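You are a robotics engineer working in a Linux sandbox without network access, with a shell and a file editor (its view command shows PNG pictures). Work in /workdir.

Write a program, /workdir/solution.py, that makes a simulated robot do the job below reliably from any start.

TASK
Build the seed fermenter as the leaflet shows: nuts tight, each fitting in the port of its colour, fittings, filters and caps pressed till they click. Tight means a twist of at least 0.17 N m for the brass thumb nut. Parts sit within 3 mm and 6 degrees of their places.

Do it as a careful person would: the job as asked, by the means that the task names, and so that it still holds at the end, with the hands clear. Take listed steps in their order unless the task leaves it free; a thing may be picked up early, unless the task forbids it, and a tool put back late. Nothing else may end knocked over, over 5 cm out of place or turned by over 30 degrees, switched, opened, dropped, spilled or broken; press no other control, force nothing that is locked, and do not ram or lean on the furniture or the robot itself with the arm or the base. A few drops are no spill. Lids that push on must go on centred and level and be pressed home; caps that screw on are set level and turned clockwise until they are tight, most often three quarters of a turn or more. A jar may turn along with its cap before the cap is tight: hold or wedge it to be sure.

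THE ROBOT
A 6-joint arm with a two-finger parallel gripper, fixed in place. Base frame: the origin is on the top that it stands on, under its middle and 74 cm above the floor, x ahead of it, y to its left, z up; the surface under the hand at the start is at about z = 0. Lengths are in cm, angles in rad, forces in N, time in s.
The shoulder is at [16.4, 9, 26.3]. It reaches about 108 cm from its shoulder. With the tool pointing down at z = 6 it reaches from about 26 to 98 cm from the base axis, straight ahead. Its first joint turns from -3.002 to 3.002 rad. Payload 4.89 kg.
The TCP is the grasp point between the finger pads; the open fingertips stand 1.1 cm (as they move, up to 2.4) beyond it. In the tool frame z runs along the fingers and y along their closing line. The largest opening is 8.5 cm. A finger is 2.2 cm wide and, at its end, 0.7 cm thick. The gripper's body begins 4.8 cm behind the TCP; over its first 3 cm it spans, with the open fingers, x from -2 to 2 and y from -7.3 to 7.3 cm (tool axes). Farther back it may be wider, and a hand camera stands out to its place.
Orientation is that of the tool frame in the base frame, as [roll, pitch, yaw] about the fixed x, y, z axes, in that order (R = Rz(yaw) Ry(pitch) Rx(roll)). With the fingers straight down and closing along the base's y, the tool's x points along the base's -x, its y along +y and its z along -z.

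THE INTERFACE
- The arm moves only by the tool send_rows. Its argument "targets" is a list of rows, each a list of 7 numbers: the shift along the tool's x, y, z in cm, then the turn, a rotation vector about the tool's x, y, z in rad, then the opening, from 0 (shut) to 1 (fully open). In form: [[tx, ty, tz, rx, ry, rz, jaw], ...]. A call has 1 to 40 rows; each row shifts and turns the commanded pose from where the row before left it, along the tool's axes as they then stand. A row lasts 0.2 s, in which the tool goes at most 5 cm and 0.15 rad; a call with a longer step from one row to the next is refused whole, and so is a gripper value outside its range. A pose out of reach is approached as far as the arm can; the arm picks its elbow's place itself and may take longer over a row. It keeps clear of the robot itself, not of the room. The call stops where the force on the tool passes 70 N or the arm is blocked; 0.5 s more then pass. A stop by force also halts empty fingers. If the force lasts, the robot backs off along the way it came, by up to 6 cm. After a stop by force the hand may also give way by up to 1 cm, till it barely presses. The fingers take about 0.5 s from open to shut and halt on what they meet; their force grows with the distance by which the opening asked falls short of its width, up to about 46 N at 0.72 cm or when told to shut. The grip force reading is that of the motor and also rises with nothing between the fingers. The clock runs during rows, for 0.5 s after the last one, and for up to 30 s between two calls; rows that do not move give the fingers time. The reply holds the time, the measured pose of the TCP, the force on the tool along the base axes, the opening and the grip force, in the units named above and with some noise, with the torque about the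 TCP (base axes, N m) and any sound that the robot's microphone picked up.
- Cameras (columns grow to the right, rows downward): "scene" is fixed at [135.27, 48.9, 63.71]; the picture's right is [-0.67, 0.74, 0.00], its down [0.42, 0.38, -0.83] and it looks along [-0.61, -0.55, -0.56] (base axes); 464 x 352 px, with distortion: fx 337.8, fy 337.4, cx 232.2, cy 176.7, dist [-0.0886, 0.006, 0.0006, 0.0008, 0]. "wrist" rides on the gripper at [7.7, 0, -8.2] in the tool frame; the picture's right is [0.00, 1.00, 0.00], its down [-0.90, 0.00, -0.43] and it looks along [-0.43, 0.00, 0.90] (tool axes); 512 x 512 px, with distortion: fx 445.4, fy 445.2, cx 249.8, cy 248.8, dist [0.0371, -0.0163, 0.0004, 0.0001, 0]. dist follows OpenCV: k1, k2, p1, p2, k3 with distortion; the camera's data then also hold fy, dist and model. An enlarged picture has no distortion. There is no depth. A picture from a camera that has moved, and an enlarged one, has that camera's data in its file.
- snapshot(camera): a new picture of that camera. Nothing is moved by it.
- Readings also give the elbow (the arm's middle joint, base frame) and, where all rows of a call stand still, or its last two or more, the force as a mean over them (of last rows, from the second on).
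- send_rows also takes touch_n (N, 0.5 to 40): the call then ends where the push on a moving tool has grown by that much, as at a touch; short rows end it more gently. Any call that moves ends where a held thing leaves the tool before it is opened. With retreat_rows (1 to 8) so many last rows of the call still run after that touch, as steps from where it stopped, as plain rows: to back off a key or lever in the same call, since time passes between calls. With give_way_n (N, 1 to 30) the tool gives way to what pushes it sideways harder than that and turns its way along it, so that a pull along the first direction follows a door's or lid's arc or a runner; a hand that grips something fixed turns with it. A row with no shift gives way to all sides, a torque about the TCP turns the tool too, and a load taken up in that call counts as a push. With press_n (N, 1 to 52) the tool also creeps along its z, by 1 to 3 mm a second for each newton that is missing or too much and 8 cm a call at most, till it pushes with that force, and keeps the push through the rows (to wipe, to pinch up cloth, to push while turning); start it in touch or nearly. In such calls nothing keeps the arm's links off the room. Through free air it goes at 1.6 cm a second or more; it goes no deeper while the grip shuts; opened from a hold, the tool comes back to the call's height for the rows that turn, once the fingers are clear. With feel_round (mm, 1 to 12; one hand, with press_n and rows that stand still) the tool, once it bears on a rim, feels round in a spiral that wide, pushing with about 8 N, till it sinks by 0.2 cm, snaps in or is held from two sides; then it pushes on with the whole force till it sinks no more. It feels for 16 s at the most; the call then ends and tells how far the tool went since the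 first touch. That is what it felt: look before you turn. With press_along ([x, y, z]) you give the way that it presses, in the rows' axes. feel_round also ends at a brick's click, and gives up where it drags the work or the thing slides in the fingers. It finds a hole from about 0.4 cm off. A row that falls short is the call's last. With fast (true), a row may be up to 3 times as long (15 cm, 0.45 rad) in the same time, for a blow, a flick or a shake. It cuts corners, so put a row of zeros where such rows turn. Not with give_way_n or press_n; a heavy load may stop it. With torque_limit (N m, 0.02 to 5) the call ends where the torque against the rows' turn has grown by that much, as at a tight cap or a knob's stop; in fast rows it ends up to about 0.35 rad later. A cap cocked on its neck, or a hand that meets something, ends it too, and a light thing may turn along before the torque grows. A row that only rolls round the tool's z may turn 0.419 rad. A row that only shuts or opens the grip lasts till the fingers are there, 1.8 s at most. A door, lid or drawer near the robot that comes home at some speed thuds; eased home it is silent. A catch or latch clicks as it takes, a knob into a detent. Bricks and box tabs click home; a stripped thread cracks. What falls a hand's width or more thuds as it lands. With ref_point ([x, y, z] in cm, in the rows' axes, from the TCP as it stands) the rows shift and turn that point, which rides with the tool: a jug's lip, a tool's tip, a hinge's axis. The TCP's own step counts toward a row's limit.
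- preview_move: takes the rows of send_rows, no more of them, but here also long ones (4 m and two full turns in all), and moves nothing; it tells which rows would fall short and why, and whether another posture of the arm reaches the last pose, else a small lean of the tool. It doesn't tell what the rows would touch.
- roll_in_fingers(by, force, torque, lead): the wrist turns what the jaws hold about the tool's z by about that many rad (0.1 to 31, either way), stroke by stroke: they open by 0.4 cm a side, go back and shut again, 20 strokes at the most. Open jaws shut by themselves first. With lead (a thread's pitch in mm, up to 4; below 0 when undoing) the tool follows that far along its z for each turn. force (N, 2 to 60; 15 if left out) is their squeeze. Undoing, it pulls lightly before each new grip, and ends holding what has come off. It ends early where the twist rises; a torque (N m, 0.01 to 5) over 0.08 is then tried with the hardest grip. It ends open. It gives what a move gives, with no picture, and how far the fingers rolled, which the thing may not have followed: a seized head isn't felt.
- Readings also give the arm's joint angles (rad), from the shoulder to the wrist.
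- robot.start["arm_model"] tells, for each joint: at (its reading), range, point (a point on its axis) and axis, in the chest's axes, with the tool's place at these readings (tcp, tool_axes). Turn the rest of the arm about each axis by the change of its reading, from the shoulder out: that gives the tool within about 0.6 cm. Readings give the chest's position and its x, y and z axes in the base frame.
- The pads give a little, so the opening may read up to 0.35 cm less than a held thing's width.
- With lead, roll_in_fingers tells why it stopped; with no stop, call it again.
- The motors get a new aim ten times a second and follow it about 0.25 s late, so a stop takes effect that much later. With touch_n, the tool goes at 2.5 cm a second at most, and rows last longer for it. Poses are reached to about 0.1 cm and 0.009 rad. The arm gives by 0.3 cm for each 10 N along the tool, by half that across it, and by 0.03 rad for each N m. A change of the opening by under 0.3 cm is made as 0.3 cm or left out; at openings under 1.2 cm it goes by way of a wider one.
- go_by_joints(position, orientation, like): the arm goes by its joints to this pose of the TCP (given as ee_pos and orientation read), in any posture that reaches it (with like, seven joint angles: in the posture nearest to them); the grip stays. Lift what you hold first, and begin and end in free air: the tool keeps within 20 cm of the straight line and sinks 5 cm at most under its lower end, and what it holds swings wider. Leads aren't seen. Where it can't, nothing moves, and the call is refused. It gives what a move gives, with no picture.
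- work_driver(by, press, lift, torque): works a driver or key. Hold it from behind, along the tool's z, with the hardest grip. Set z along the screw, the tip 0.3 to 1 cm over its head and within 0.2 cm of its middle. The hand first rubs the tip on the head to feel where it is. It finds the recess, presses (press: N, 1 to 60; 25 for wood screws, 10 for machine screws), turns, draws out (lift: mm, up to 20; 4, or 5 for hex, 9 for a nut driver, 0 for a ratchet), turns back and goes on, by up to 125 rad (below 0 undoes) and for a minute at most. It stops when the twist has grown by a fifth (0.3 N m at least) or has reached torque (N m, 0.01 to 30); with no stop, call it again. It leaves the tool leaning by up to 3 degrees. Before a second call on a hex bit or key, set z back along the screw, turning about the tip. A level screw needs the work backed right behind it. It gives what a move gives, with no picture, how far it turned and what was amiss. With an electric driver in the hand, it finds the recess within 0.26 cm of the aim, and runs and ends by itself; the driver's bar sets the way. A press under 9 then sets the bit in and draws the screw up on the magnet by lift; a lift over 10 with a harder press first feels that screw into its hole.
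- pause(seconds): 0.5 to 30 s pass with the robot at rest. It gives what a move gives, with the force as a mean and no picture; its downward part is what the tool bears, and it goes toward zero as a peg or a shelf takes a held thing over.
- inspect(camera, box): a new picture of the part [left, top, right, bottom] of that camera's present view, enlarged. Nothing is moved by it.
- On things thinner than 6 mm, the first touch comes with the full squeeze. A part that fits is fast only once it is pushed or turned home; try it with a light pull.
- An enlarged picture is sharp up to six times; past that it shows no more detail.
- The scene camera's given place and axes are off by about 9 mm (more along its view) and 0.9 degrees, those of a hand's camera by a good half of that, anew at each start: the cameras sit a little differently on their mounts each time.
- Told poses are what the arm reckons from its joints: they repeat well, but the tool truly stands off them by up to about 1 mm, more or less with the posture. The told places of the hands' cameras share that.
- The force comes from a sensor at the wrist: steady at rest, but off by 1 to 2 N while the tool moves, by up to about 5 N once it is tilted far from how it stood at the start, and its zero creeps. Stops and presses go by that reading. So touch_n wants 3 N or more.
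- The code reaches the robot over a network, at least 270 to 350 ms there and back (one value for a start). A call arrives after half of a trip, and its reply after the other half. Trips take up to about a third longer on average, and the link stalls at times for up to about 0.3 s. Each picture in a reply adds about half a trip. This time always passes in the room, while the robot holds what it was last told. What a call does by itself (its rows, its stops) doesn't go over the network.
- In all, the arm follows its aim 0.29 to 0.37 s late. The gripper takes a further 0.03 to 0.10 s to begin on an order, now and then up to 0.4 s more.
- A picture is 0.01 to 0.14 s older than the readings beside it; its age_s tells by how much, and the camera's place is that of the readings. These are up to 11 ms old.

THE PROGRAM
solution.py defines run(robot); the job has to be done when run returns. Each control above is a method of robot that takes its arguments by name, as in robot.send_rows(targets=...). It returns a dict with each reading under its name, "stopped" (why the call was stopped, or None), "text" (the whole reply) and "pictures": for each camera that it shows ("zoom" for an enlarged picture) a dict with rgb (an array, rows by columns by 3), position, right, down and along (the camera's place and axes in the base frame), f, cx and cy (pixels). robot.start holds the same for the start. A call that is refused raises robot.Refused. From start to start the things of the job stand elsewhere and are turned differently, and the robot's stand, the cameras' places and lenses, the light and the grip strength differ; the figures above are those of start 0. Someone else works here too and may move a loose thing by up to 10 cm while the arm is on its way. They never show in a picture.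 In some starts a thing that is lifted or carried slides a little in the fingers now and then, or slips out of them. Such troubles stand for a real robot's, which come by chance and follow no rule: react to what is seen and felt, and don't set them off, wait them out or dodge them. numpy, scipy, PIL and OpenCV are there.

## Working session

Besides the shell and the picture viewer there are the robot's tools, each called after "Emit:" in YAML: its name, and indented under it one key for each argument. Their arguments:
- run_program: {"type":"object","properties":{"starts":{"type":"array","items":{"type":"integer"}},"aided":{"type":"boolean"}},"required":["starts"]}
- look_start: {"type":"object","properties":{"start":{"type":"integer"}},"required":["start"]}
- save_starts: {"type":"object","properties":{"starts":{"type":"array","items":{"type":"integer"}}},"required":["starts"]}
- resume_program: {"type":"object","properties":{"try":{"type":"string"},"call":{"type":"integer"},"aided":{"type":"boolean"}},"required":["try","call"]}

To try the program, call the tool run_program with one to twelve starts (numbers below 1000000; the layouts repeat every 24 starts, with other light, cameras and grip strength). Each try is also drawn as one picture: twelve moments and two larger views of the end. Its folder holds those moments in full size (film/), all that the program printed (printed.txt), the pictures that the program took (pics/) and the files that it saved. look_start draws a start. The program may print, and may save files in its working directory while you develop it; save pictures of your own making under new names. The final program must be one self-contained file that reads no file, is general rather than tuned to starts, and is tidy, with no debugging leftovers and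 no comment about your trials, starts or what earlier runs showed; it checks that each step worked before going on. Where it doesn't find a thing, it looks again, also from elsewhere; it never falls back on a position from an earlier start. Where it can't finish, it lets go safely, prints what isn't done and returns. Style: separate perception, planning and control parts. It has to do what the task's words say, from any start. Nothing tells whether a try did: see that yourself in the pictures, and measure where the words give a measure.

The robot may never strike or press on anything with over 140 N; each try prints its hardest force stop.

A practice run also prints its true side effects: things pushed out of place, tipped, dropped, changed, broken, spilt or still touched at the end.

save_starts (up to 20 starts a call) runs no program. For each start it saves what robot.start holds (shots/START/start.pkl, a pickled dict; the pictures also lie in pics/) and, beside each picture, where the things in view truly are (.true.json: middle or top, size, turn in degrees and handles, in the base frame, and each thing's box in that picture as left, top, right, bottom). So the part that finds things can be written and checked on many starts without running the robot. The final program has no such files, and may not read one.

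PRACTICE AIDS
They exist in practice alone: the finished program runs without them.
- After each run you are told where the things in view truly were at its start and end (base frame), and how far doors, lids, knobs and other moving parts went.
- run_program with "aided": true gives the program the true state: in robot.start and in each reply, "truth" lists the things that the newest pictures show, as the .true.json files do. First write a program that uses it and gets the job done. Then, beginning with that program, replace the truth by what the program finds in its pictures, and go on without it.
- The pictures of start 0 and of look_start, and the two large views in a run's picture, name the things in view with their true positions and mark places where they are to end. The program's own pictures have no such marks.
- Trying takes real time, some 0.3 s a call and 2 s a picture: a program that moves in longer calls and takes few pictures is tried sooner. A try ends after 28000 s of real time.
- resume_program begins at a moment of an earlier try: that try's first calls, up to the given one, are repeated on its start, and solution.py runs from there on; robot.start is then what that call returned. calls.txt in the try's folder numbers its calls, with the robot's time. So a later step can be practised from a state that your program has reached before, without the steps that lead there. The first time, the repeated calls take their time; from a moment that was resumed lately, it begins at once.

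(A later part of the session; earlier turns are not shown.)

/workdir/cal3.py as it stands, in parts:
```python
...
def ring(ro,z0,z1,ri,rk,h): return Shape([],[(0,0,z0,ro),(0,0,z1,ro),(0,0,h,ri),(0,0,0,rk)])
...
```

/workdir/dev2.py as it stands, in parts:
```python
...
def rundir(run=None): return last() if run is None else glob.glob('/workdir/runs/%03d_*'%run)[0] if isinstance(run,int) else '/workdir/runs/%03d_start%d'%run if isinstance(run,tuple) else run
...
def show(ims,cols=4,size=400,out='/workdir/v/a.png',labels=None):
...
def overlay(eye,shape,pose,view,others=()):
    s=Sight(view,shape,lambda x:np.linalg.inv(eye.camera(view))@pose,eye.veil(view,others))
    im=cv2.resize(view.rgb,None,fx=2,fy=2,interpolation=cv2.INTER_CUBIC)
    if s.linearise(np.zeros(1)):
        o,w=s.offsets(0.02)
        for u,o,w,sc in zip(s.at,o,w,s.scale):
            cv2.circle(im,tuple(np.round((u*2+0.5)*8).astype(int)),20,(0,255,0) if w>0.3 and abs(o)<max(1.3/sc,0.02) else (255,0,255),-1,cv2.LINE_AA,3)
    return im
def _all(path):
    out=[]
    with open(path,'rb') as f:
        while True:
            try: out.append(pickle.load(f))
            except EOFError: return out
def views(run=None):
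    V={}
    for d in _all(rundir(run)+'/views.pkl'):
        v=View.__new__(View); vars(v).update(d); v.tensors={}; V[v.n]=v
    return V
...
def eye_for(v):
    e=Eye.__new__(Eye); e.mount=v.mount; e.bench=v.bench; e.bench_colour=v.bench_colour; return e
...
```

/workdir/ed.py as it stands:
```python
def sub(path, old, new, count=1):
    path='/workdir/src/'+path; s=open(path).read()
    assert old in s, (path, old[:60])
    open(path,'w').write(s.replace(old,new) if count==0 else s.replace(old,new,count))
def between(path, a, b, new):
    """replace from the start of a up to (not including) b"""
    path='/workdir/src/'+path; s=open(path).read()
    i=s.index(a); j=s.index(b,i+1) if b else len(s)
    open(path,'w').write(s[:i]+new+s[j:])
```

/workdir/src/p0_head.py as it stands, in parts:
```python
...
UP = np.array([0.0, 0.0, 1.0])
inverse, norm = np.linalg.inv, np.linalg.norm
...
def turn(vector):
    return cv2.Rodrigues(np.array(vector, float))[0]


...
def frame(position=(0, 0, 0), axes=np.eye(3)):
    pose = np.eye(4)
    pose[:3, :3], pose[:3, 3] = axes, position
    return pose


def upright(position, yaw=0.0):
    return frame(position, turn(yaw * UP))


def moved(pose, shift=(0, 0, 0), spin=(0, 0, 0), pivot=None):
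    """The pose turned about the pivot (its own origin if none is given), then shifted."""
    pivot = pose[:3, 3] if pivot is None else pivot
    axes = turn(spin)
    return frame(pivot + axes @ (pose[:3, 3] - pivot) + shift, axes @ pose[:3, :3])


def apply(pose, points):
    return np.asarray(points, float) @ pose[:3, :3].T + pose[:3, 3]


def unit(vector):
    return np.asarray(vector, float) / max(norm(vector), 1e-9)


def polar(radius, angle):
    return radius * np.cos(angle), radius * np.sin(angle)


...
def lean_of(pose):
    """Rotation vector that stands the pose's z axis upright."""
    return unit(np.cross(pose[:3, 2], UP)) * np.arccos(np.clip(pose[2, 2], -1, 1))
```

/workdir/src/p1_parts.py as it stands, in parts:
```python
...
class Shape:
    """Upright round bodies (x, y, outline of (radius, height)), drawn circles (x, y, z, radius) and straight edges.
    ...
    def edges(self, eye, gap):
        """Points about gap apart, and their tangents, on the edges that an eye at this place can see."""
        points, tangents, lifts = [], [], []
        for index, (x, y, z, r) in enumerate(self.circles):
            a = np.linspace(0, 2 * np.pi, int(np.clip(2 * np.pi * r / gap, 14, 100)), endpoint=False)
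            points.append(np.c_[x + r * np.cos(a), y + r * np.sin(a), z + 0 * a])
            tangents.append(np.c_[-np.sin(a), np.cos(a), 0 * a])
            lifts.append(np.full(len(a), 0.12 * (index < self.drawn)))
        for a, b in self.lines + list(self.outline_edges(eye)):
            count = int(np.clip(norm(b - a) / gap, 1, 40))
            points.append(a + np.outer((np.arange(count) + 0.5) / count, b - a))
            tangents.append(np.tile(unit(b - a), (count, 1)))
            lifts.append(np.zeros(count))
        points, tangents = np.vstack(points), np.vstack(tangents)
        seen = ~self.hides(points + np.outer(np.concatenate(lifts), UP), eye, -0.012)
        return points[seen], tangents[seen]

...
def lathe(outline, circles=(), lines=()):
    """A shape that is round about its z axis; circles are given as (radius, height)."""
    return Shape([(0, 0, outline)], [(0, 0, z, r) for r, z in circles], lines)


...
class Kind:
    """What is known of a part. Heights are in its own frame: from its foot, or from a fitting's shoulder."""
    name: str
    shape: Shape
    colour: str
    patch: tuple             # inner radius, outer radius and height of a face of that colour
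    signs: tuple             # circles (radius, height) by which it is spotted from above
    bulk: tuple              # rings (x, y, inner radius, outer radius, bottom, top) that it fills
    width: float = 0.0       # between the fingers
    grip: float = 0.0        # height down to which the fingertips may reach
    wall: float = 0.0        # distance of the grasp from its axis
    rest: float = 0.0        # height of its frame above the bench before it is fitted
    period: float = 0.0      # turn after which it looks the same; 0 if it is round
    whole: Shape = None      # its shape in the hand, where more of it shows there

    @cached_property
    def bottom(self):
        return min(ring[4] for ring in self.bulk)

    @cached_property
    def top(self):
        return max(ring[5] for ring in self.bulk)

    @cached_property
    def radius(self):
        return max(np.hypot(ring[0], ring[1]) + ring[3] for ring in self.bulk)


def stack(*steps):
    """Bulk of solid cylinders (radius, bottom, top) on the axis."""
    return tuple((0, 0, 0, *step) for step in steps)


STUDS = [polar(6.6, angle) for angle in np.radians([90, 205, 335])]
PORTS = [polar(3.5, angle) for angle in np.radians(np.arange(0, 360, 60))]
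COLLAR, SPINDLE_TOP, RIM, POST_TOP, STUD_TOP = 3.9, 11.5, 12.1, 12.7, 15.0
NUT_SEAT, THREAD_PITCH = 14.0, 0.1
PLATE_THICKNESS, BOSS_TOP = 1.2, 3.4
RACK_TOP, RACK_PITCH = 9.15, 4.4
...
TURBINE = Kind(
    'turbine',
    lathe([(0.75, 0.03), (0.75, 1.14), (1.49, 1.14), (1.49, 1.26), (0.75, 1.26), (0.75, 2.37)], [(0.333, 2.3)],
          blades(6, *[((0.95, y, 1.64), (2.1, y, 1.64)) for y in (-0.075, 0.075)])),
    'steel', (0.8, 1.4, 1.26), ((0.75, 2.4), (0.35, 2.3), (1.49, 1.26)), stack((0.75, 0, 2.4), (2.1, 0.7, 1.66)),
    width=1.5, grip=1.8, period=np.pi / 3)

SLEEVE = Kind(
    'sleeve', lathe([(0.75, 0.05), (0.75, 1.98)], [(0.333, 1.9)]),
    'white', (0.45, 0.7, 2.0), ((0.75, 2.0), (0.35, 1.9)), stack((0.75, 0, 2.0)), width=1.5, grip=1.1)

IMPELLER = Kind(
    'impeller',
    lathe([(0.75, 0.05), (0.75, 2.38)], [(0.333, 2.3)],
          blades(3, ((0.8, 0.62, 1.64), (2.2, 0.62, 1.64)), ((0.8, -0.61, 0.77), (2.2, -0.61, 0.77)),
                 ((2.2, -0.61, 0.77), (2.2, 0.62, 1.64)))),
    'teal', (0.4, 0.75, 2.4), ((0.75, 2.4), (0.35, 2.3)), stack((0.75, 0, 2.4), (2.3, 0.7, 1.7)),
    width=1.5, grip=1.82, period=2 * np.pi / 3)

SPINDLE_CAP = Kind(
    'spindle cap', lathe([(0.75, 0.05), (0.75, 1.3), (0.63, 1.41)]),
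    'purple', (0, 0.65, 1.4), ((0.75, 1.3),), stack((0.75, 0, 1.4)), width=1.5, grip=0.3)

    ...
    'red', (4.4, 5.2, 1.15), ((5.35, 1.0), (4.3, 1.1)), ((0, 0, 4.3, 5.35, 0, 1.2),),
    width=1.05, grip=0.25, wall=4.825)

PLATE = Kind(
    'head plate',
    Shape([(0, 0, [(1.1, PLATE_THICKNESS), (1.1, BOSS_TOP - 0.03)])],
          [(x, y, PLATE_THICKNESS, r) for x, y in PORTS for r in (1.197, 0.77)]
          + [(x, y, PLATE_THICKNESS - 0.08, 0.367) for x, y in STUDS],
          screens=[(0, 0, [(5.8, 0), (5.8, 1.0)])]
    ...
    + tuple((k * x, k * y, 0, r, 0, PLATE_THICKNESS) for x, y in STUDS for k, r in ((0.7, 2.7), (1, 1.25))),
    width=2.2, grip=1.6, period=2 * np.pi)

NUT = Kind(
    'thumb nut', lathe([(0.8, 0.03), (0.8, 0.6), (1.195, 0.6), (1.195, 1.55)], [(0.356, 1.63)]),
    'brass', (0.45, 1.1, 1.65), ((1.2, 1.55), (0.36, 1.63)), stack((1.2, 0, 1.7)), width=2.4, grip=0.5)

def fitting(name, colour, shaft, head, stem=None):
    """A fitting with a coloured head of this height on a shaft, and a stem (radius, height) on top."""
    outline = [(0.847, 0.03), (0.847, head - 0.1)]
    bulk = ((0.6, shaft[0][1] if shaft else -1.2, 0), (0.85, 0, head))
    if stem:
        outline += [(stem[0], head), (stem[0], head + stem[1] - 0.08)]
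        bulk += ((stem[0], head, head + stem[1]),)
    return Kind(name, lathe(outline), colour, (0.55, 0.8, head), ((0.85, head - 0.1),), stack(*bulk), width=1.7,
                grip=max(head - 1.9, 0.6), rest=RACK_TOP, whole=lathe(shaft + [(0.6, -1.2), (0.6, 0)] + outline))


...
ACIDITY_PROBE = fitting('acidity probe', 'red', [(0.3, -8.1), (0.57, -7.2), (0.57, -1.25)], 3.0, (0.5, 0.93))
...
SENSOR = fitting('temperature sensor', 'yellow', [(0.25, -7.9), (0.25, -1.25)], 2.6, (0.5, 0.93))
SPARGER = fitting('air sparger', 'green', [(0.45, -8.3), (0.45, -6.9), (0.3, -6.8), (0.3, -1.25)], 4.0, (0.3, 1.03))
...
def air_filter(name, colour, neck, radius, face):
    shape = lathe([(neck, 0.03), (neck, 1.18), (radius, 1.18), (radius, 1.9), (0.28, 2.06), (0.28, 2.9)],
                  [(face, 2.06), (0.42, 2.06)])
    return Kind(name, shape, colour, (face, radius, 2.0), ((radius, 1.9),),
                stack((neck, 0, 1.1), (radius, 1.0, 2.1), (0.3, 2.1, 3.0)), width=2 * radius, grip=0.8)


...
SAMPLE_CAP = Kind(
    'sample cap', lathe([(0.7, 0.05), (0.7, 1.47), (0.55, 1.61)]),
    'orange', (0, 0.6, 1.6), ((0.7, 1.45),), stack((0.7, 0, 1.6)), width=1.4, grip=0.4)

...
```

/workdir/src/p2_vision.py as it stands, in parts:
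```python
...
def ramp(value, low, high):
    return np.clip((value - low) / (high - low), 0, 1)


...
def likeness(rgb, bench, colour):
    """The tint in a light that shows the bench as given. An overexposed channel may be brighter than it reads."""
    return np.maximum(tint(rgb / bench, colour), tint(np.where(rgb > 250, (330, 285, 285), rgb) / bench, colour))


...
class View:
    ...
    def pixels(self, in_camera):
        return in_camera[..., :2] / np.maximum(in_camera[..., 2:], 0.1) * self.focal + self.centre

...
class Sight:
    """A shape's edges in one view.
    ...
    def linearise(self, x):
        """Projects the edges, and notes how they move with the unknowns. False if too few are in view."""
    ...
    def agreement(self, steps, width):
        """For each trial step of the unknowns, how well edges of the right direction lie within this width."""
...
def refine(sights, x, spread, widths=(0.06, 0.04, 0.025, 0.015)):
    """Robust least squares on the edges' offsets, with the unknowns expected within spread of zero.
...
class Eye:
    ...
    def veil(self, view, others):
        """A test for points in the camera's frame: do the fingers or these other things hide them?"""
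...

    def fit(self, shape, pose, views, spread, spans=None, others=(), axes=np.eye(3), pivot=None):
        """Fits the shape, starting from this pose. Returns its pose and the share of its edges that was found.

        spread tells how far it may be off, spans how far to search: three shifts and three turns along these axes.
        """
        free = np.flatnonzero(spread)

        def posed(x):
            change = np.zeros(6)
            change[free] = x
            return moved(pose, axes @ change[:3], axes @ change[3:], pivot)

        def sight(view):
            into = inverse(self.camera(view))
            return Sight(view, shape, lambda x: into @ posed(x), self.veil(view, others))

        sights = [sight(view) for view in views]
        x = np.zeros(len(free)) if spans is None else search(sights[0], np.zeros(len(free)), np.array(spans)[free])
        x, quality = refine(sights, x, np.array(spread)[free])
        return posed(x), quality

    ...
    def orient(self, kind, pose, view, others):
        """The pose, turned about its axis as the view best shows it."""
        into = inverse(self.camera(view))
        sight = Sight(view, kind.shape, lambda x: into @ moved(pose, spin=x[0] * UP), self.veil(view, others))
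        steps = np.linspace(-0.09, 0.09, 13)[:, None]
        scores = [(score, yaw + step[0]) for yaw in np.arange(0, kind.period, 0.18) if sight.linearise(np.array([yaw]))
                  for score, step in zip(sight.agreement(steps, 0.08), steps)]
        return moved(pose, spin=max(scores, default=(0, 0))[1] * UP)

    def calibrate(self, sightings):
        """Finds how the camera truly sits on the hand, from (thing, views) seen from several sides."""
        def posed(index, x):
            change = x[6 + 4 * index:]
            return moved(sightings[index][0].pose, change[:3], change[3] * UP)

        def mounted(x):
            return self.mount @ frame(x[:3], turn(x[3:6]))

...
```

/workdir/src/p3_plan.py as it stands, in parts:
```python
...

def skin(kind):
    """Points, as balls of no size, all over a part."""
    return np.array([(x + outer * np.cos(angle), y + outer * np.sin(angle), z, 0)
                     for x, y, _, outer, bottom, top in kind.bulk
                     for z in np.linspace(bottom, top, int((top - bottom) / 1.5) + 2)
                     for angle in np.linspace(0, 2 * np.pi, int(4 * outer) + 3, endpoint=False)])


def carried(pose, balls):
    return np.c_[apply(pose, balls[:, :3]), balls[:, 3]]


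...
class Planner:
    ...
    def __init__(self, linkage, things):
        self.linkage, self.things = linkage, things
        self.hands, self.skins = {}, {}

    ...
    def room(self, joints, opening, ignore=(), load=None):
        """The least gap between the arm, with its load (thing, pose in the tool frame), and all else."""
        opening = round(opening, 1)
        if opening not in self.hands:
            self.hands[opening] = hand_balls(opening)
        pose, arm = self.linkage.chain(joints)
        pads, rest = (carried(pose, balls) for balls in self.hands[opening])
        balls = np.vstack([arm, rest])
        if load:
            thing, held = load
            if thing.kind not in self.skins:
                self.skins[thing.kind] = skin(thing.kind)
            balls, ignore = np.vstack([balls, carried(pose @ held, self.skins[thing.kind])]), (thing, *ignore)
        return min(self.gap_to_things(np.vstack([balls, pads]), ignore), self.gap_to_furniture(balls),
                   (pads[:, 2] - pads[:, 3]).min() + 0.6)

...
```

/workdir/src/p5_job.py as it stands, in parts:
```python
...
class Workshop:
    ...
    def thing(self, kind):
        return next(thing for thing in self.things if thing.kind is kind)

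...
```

View /workdir/v/a.png

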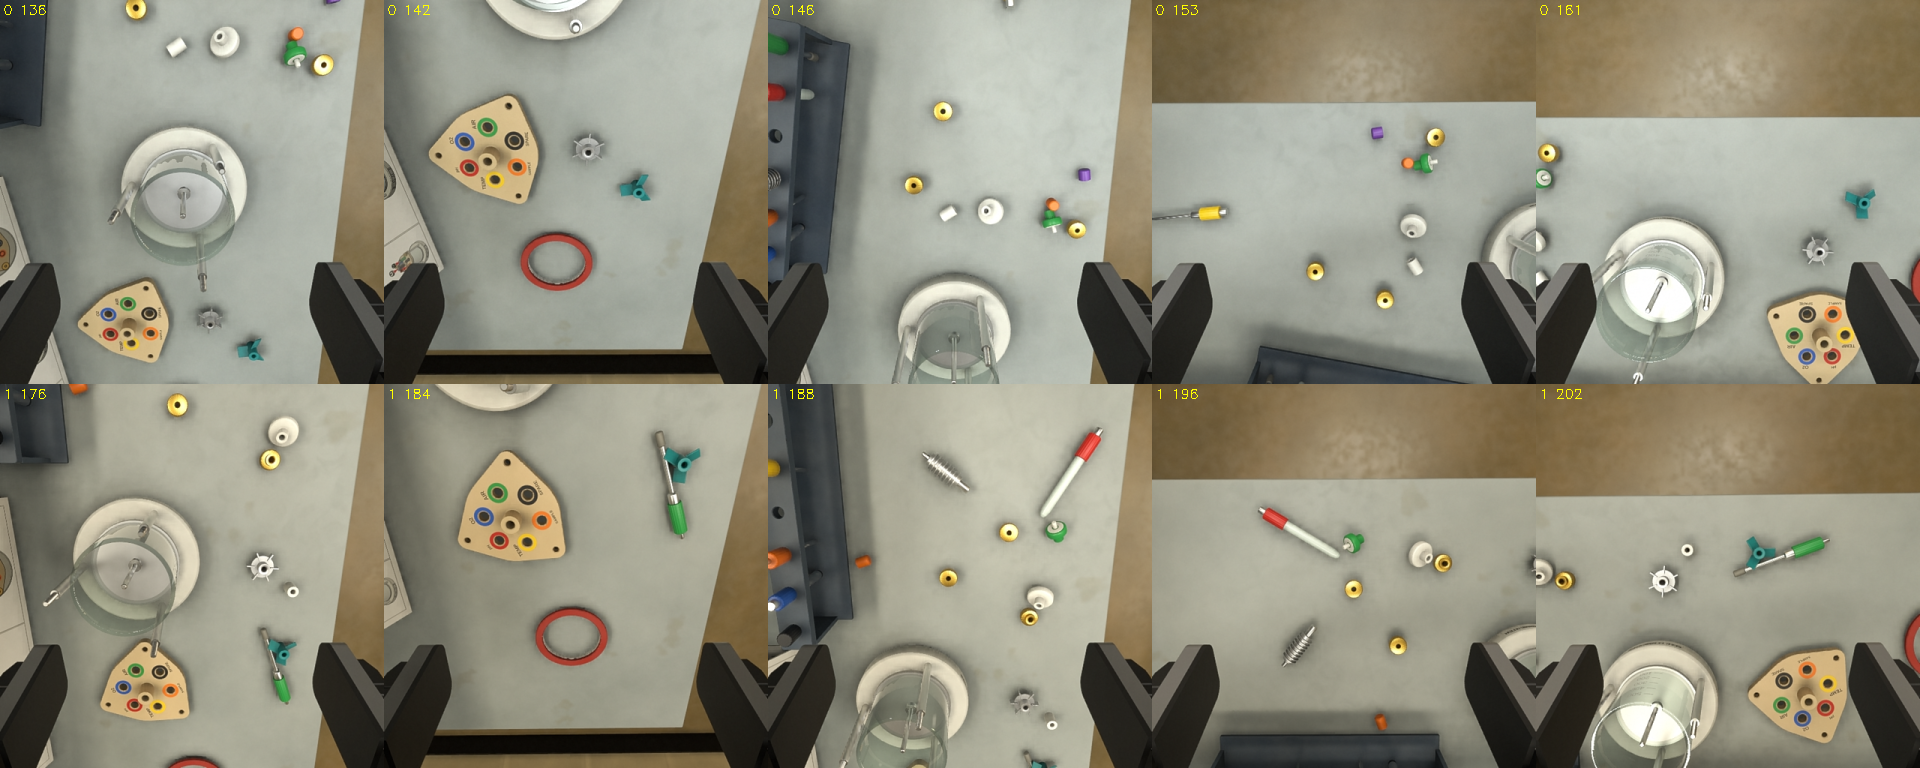

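```bash
cd /workdir && mkdir -p bak && cp -r src bak/src_r24 && cat > e1.py <<'E'
from ed import *
P='p1_parts.py'
sub(P,"lifts.append(np.full(len(a), 0.12 * (index < self.drawn)))","lifts.append(np.full(len(a), 0.12 * np.sign(eye[2] - z) * (index < self.drawn)))")
sub(P,"""    whole: Shape = None      # its shape in the hand, where more of it shows there
""","""    waist: tuple = (0, 0)    # heights between which it has that width
    whole: Shape = None      # its shape out of the rack, where more of it shows
""")
sub(P,"""    @cached_property
    def radius(self):
        return max(np.hypot(ring[0], ring[1]) + ring[3] for ring in self.bulk)
""","""    @cached_property
    def radius(self):
        return max(np.hypot(ring[0], ring[1]) + ring[3] for ring in self.bulk)

    @cached_property
    def heart(self):
        \"\"\"The middle of its coloured body.\"\"\"
        return UP * (np.mean(self.waist) if self.radius < self.width / 2 + 0.1 else self.top / 2)

    @cached_property
    def reach(self):
        \"\"\"How far it reaches from there.\"\"\"
        return max(np.hypot(np.hypot(x, y) + r, z - self.heart[2]) for x, y, _, r, *ends in self.bulk for z in ends)

    @cached_property
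    def skin(self):
        \"\"\"Points all over it, as balls of no size.\"\"\"
        return np.array([(x + outer * np.cos(angle), y + outer * np.sin(angle), z, 0)
                         for x, y, _, outer, bottom, top in self.bulk
                         for z in np.linspace(bottom, top, int((top - bottom) / 1.5) + 2)
                         for angle in np.linspace(0, 2 * np.pi, int(4 * outer) + 6, endpoint=False)])
""")
sub(P,"width=1.5, grip=1.8, period=np.pi / 3)","width=1.5, grip=1.8, waist=(1.7, 2.4), period=np.pi / 3)")
sub(P,"stack((0.75, 0, 2.0)), width=1.5, grip=1.1)","stack((0.75, 0, 2.0)),\n    width=1.5, grip=1.1, waist=(0, 2.0))")
sub(P,"width=1.5, grip=1.82, period","width=1.5, grip=1.82, waist=(1.7, 2.4), period")
sub(P,"lathe([(0.75, 0.05), (0.75, 1.3), (0.63, 1.41)]),","lathe([(0.75, 0.05), (0.75, 1.3), (0.63, 1.41)], [(0.35, 0.05)]),")
sub(P,"width=1.5, grip=0.3)","width=1.5, grip=0.3, waist=(0, 1.3))")
sub(P,"width=1.05, grip=0.25, wall","width=1.05, grip=0.25, waist=(0.2, 1.1), wall")
sub(P,"width=2.2, grip=1.6, period","width=2.2, grip=1.6, waist=(PLATE_THICKNESS, BOSS_TOP), period")
sub(P,"[(0.356, 1.63)]),","[(0.356, 1.63), (0.356, 0.05)]),")
sub(P,"stack((1.2, 0, 1.7)), width=2.4, grip=0.5)","stack((0.8, 0, 0.6), (1.2, 0.6, 1.7)),\n    width=2.4, grip=0.5, waist=(0.6, 1.6))")
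sub(P,"grip=max(head - 1.9, 0.6), rest=RACK_TOP, whole=lathe(shaft + [(0.6, -1.2), (0.6, 0)] + outline))","grip=max(head - 1.9, 0.6), rest=RACK_TOP, waist=(0, head),\n                whole=lathe(shaft + [(0.6, -1.2), (0.6, 0)] + outline))")
sub(P,"rest=RACK_TOP,\n    whole=lathe([(0.5","rest=RACK_TOP, waist=(0.5, 4.2),\n    whole=lathe([(0.5")
sub(P,"[(face, 2.06), (0.42, 2.06)])","[(face, 2.06), (0.42, 2.06), (0.33, 0.05)])")
sub(P,"width=2 * radius, grip=0.8)","width=2 * radius, grip=0.8,\n                waist=(1.15, 1.95))")
sub(P,"lathe([(0.7, 0.05), (0.7, 1.47), (0.55, 1.61)]),","lathe([(0.7, 0.05), (0.7, 1.47), (0.55, 1.61)], [(0.35, 0.05)]),")
sub(P,"width=1.4, grip=0.4)","width=1.4, grip=0.4, waist=(0, 1.5))")
P='p3_plan.py'
between(P,"def skin(kind):","def carried(","")
sub(P,"self.hands, self.skins = {}, {}","self.hands = {}")
sub(P,"""            if thing.kind not in self.skins:
                self.skins[thing.kind] = skin(thing.kind)
""","")
sub(P,"self.skins[thing.kind])","thing.kind.skin)")
P='p2_vision.py'
sub(P,"""        sight = Sight(view, kind.shape, lambda x: into @ moved(pose, spin=x[0] * UP), self.veil(view, others))""","""        sight = Sight(view, kind.shape, lambda x: into @ pose @ upright((0, 0, 0), x[0]), self.veil(view, others))""")
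sub(P,"return moved(pose, spin=max(scores, default=(0, 0))[1] * UP)","return pose @ upright((0, 0, 0), max(scores, default=(0, 0))[1])")
sub(P,"""    def calibrate(self, sightings):""",'''    def sight_axes(self, view, point):
        """Axes whose z runs along the view's line of sight through the point."""
        return turn(-lean_of(frame(axes=np.outer(unit(point - self.camera(view)[:3, 3]), UP))))

    def attitudes(self, kind, point, view, others):
        """Poses at any lean that fit the view with the part's heart near the point, as (quality, pose), best first."""
        shape, axes, size = kind.whole or kind.shape, self.sight_axes(view, point), min(kind.radius, 3)
        spins = np.arange(0, np.pi / 3 if kind is PLATE else kind.period or 0.1, 0.36)
        spread, spans = (2, 2, 0.5, 0.15, 0.15, 0.3), (0.3 + 0.5 * size, 0.3 + 0.5 * size, 0, 0, 0, 0.2)
        leans = np.radians(np.arange(0, 46, 15) if kind.radius > 3 else np.arange(0, kind.most_lean + 1, 30))
        fits = []
        for lean, spin in product(leans, spins):
            for toward in np.linspace(0, 2 * np.pi, int(16 * np.sin(lean)) + 1, endpoint=False):
                pose = frame(point, turn((*polar(lean, toward), 0))) @ upright(-kind.heart, spin)
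                fits.append(self.fit(shape, pose, [view], spread, spans, others, axes, point, (0.1, 0.06, 0.04))[::-1])
        return sorted(fits, key=lambda fit: -fit[0])

    def strays(self, view, kind, others):
        """Lines of sight, likeliest first, to things of the kind's colour that stand out from what is around them."""
        camera = self.camera(view)
        size = kind.radius * view.focal * -camera[2, 2] / (camera[2, 3] - self.bench)
        around = cv2.medianBlur(view.rgb, min(int(3 * size) + 10, 127) * 2 + 1) + 20.0
        weight = ramp((abs(view.rgb + 20.0 - around) / around).max(2), 0.06, 0.25).astype(np.float32)
        weight *= likeness(view.rgb, self.bench_colour, kind.colour)
        for other in others:
            known = np.zeros(weight.shape, np.uint8)
            corners = view.pixels(apply(inverse(camera) @ other.pose, other.kind.skin[:, :3]))
            cv2.fillConvexPoly(known, cv2.convexHull(np.clip(corners, -3000, 3000).astype(np.int32)), 1)
            weight *= 1 - cv2.dilate(known, np.ones((5, 5))) * (0.6 if other.kind.radius > 3 else 0.95)
        score = cv2.GaussianBlur(weight, (0, 0), 0.75 * size)
        peaks = np.argwhere((score >= cv2.dilate(score, np.ones((2 * int(size) + 1,) * 2))) & (score > 0.06))
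        peaks = sorted(peaks, key=lambda peak: -score[tuple(peak)])
        return [(score[tuple(peak)], camera[:3, :3] @ unit(np.r_[(peak[::-1] - view.centre) / view.focal, 1])) for peak in peaks]

    def calibrate(self, sightings):''')
sub(P,"others=(), axes=np.eye(3), pivot=None):","others=(), axes=np.eye(3), pivot=None, widths=(0.06, 0.04, 0.025, 0.015)):")
sub(P,"x, quality = refine(sights, x, np.array(spread)[free])","x, quality = refine(sights, x, np.array(spread)[free], widths)")
P='p1_parts.py'
sub(P,"""    waist: tuple""","""    most_lean: int = 180     # in degrees; 90 if it is the same upside down
    waist: tuple""")
sub(P,"waist=(1.7, 2.4), period=np.pi / 3","most_lean=90, waist=(1.7, 2.4), period=np.pi / 3")
sub(P,"waist=(0, 2.0))","most_lean=90, waist=(0, 2.0))")
sub(P,"waist=(1.7, 2.4), period=2 * np.pi / 3","most_lean=90, waist=(1.7, 2.4), period=2 * np.pi / 3")
E
python3 e1.py && cat > t1.py <<'E'
from dev2 import *
import dev2
from multiprocessing import Pool
NAMES={'turbine':TURBINE,'sleeve':SLEEVE,'impeller':IMPELLER,'nut':NUT,'cap':SPINDLE_CAP,'sensor':SENSOR,'sparger':SPARGER,'probe':ACIDITY_PROBE}
cases=[((24,0),n) for n in (138,148,155,159,137,139,149,170,172,182,184)]+[((24,1),n) for n in (179,181,182,194,192,178,225,237,231)]
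def go(c):
    r,n=c; v=views(r)[n]; e=eye_for(v)
    t=next(t for tag,m,t in dev2._all(rundir(r)+'/drops.pkl') if m==n); k=NAMES[t['name'].split()[-1]]
    p=np.array(t['centre'],float)
    if k.rest:
        L=cv2.GaussianBlur(likeness(v.rgb,e.bench_colour,k.colour),(0,0),15); pk=np.unravel_index(L.argmax(),L.shape); C=e.camera(v)
        ray=C[:3,:3]@np.r_[(np.array(pk[::-1])-v.centre)/v.focal,1]; p=C[:3,3]+ray*(0.85-C[2,3])/ray[2]
    t0=time.time(); F=e.attitudes(k,p+[0.2,-0.2,0],v,())
    print(n,k.name,t['tilt'],'%.1fs'%(time.time()-t0),len(F),['%.2f@%d'%(q,np.degrees(norm(lean_of(P)))) for q,P in F[:9]],flush=True)
    return overlay(e,k.whole or k.shape,F[0][1],v)
cv2.setNumThreads(1)
with Pool(8) as p: show(p.map(go,cases),5,384)
E
nproc; OMP_NUM_THREADS=1 python3 t1.py
```

```text
2
138 sleeve 90 5.6s 40 ['0.77@90', '0.75@89', '0.64@90', '0.64@90', '0.63@86', '0.62@61', '0.62@89', '0.62@63', '0.60@90']
155 spindle cap 89 6.9s 63 ['0.86@88', '0.84@88', '0.84@88', '0.74@90', '0.70@90', '0.68@88', '0.66@119', '0.66@92', '0.64@92']
148 spindle cap 89 7.1s 63 ['0.89@88', '0.87@88', '0.77@93', '0.70@123', '0.63@59', '0.62@94', '0.61@154', '0.59@97', '0.58@85']
170 sleeve 90 9.7s 40 ['0.93@90', '0.92@89', '0.91@89', '0.87@85', '0.81@99', '0.62@69', '0.59@74', '0.58@62', '0.58@34']
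149 thumb nut 0 13.9s 63 ['0.93@4', '0.74@29', '0.67@62', '0.62@62', '0.62@59', '0.61@117', '0.60@63', '0.60@116', '0.60@16']
172 sleeve 90 9.9s 40 ['0.93@88', '0.92@88', '0.92@91', '0.91@90', '0.89@93', '0.67@59', '0.65@57', '0.64@36', '0.61@29']
159 temperature sensor 90 20.0s 63 ['0.74@89', '0.71@89', '0.60@58', '0.46@122', '0.42@119', '0.42@174', '0.39@148', '0.34@155', '0.30@58']
182 spindle cap 89 13.4s 63 ['0.98@89', '0.98@89', '0.98@89', '0.86@91', '0.86@91', '0.71@153', '0.71@151', '0.70@3', '0.70@30']
184 spindle cap 89 13.5s 63 ['0.90@89', '0.90@89', '0.77@84', '0.74@99', '0.72@93', '0.70@96', '0.67@118', '0.66@93', '0.65@85']
178 sleeve 0 5.1s 40 ['0.99@0', '0.81@27', '0.75@58', '0.52@25', '0.50@26', '0.48@19', '0.48@26', '0.48@89', '0.48@24']
181 thumb nut 180 16.3s 63 ['0.87@4', '0.75@31', '0.74@22', '0.71@30', '0.69@177', '0.68@32', '0.68@21', '0.67@56', '0.67@33']
192 thumb nut 180 13.8s 63 ['0.84@2', '0.73@29', '0.72@56', '0.72@56', '0.68@31', '0.66@50', '0.66@178', '0.65@21', '0.65@122']
182 air sparger 90 21.0s 63 ['0.67@89', '0.41@4', '0.35@58', '0.32@28', '0.31@88', '0.27@118', '0.27@87', '0.26@121', '0.26@28']
194 acidity probe 88 19.6s 63 ['0.64@89', '0.60@87', '0.60@118', '0.44@65', '0.43@58', '0.36@29', '0.33@148', '0.32@90', '0.27@27']
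225 thumb nut 180 19.2s 63 ['0.87@1', '0.84@28', '0.73@56', '0.71@18', '0.71@54', '0.68@57', '0.68@50', '0.67@28', '0.65@118']
137 turbine 0 46.2s 120 ['0.79@0', '0.78@0', '0.54@24', '0.50@0', '0.49@22', '0.46@27', '0.44@17', '0.44@32', '0.43@18']
237 acidity probe 88 17.2s 63 ['0.76@88', '0.75@88', '0.54@147', '0.52@115', '0.50@152', '0.45@126', '0.44@58', '0.41@86', '0.40@91']
231 air sparger 90 14.9s 63 ['0.60@150', '0.51@151', '0.47@91', '0.45@93', '0.44@117', '0.43@30', '0.42@84', '0.41@31', '0.37@34']
139 impeller 0 57.7s 240 ['0.85@0', '0.81@2', '0.52@0', '0.52@14', '0.50@0', '0.48@0', '0.48@0', '0.45@22', '0.43@27']
179 impeller 180 52.6s 240 ['0.88@0', '0.73@2', '0.54@22', '0.53@0', '0.49@19', '0.49@0', '0.49@85', '0.49@0', '0.47@93']
```

View /workdir/v/a.png

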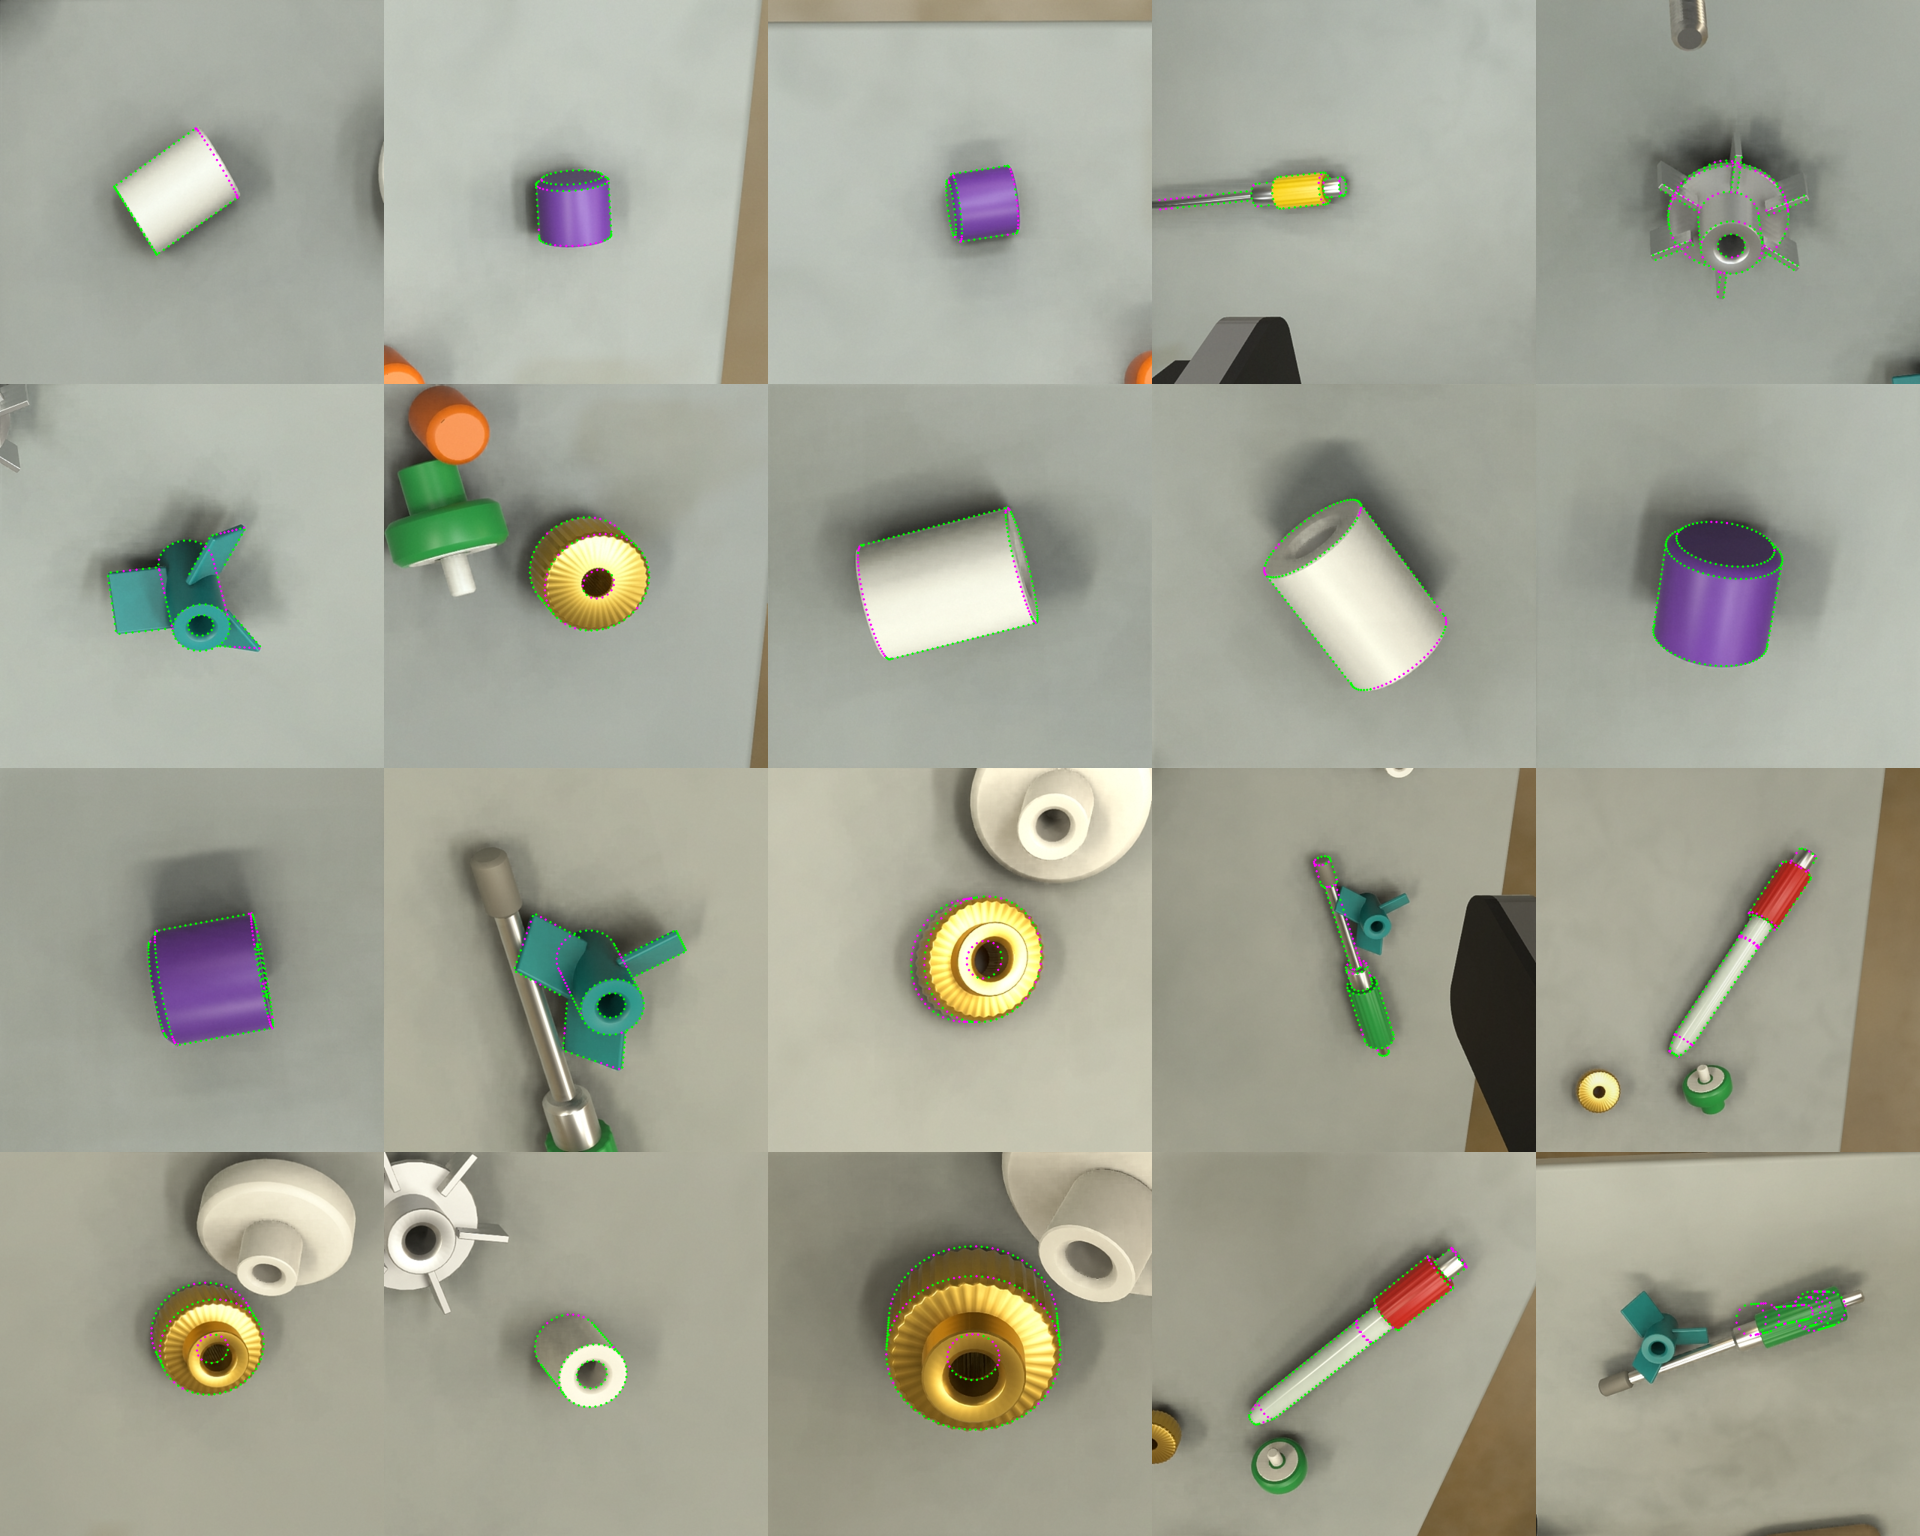

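```bash
cd /workdir && cat > t2.py <<'E'
from dev2 import *
import dev2
r=(24,1); V=views(r); ns=(225,227,192,206); vs=[V[n] for n in ns]; e=eye_for(vs[0])
t=next(t for tag,m,t in dev2._all(rundir(r)+'/drops.pkl') if m==225); print(t, e.bench)
c=np.array(t['centre'])
P=frame((c[0],c[1],e.bench+1.7),turn((np.pi,0,0)))
top=lathe([(1.195,0.6),(1.195,1.55)])
P,q=e.fit(top,P,vs,(1,1,0.01,0,0,0),(0.4,0.4,0,0,0,0)); print(P[:3,3],q)
for r0,z0 in ((0.8,0.03),(0.72,0.03),(0.72,0.5),(0.45,0),(0.356,0.1),(1.195,0.6),(1.195,1.55)):
    best=[]
    for r_ in r0+np.arange(-.08,.09,.02):
        for z in z0+np.arange(-.15,.16,.05):
            s=0
            for v in vs[:2]:
                S=Sight(v,Shape([],[(0,0,z,r_)],screens=[(0,0,[(.01,5),(.01,5.1)])]),lambda x:inverse(e.camera(v))@P,e.veil(v,())); S.linearise(np.zeros(1)); s+=S.agreement(np.zeros((1,1)),0.012)[0]
            best.append((round(s/2,2),round(r_,2),round(z,2)))
    print((r0,z0),sorted(best)[::-1][:3])
show([overlay(e,NUT.shape,P,v) for v in vs],4,480)
E
python3 t2.py
```

```text
{'name': 'brass thumb nut', 'centre': [58.7, 8.8, 0.9], 'size': [2.4, 2.4, 1.7], 'yaw': 67.0, 'tilt': 180, 'foot_top_z': [0.0, 1.7]} 0.05149590898959367
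[58.693  8.953  1.75 ] 0.48842127916509664
(0.8, 0.03) [(np.float64(0.43), np.float64(0.72), np.float64(-0.12)), (np.float64(0.42), np.float64(0.72), np.float64(0.13)), (np.float64(0.4), np.float64(0.72), np.float64(0.18))]
(0.72, 0.03) [(np.float64(0.88), np.float64(0.68), np.float64(0.03)), (np.float64(0.88), np.float64(0.66), np.float64(0.03)), (np.float64(0.88), np.float64(0.66), np.float64(-0.02))]
(0.72, 0.5) [(np.float64(0.63), np.float64(0.7), np.float64(0.55)), (np.float64(0.59), np.float64(0.72), np.float64(0.5)), (np.float64(0.59), np.float64(0.68), np.float64(0.6))]
(0.45, 0) [(np.float64(0.91), np.float64(0.37), np.float64(0.15)), (np.float64(0.88), np.float64(0.41), np.float64(-0.05)), (np.float64(0.88), np.float64(0.37), np.float64(0.1))]
(0.356, 0.1) [(np.float64(0.95), np.float64(0.34), np.float64(0.1)), (np.float64(0.93), np.float64(0.36), np.float64(0.15)), (np.float64(0.93), np.float64(0.36), np.float64(0.1))]
(1.195, 0.6) [(np.float64(0.62), np.float64(1.18), np.float64(0.7)), (np.float64(0.61), np.float64(1.18), np.float64(0.65)), (np.float64(0.61), np.float64(1.12), np.float64(0.55))]
(1.195, 1.55) [(np.float64(0.46), np.float64(1.28), np.float64(1.5)), (np.float64(0.46), np.float64(1.28), np.float64(1.45)), (np.float64(0.45), np.float64(1.26), np.float64(1.55))]
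```

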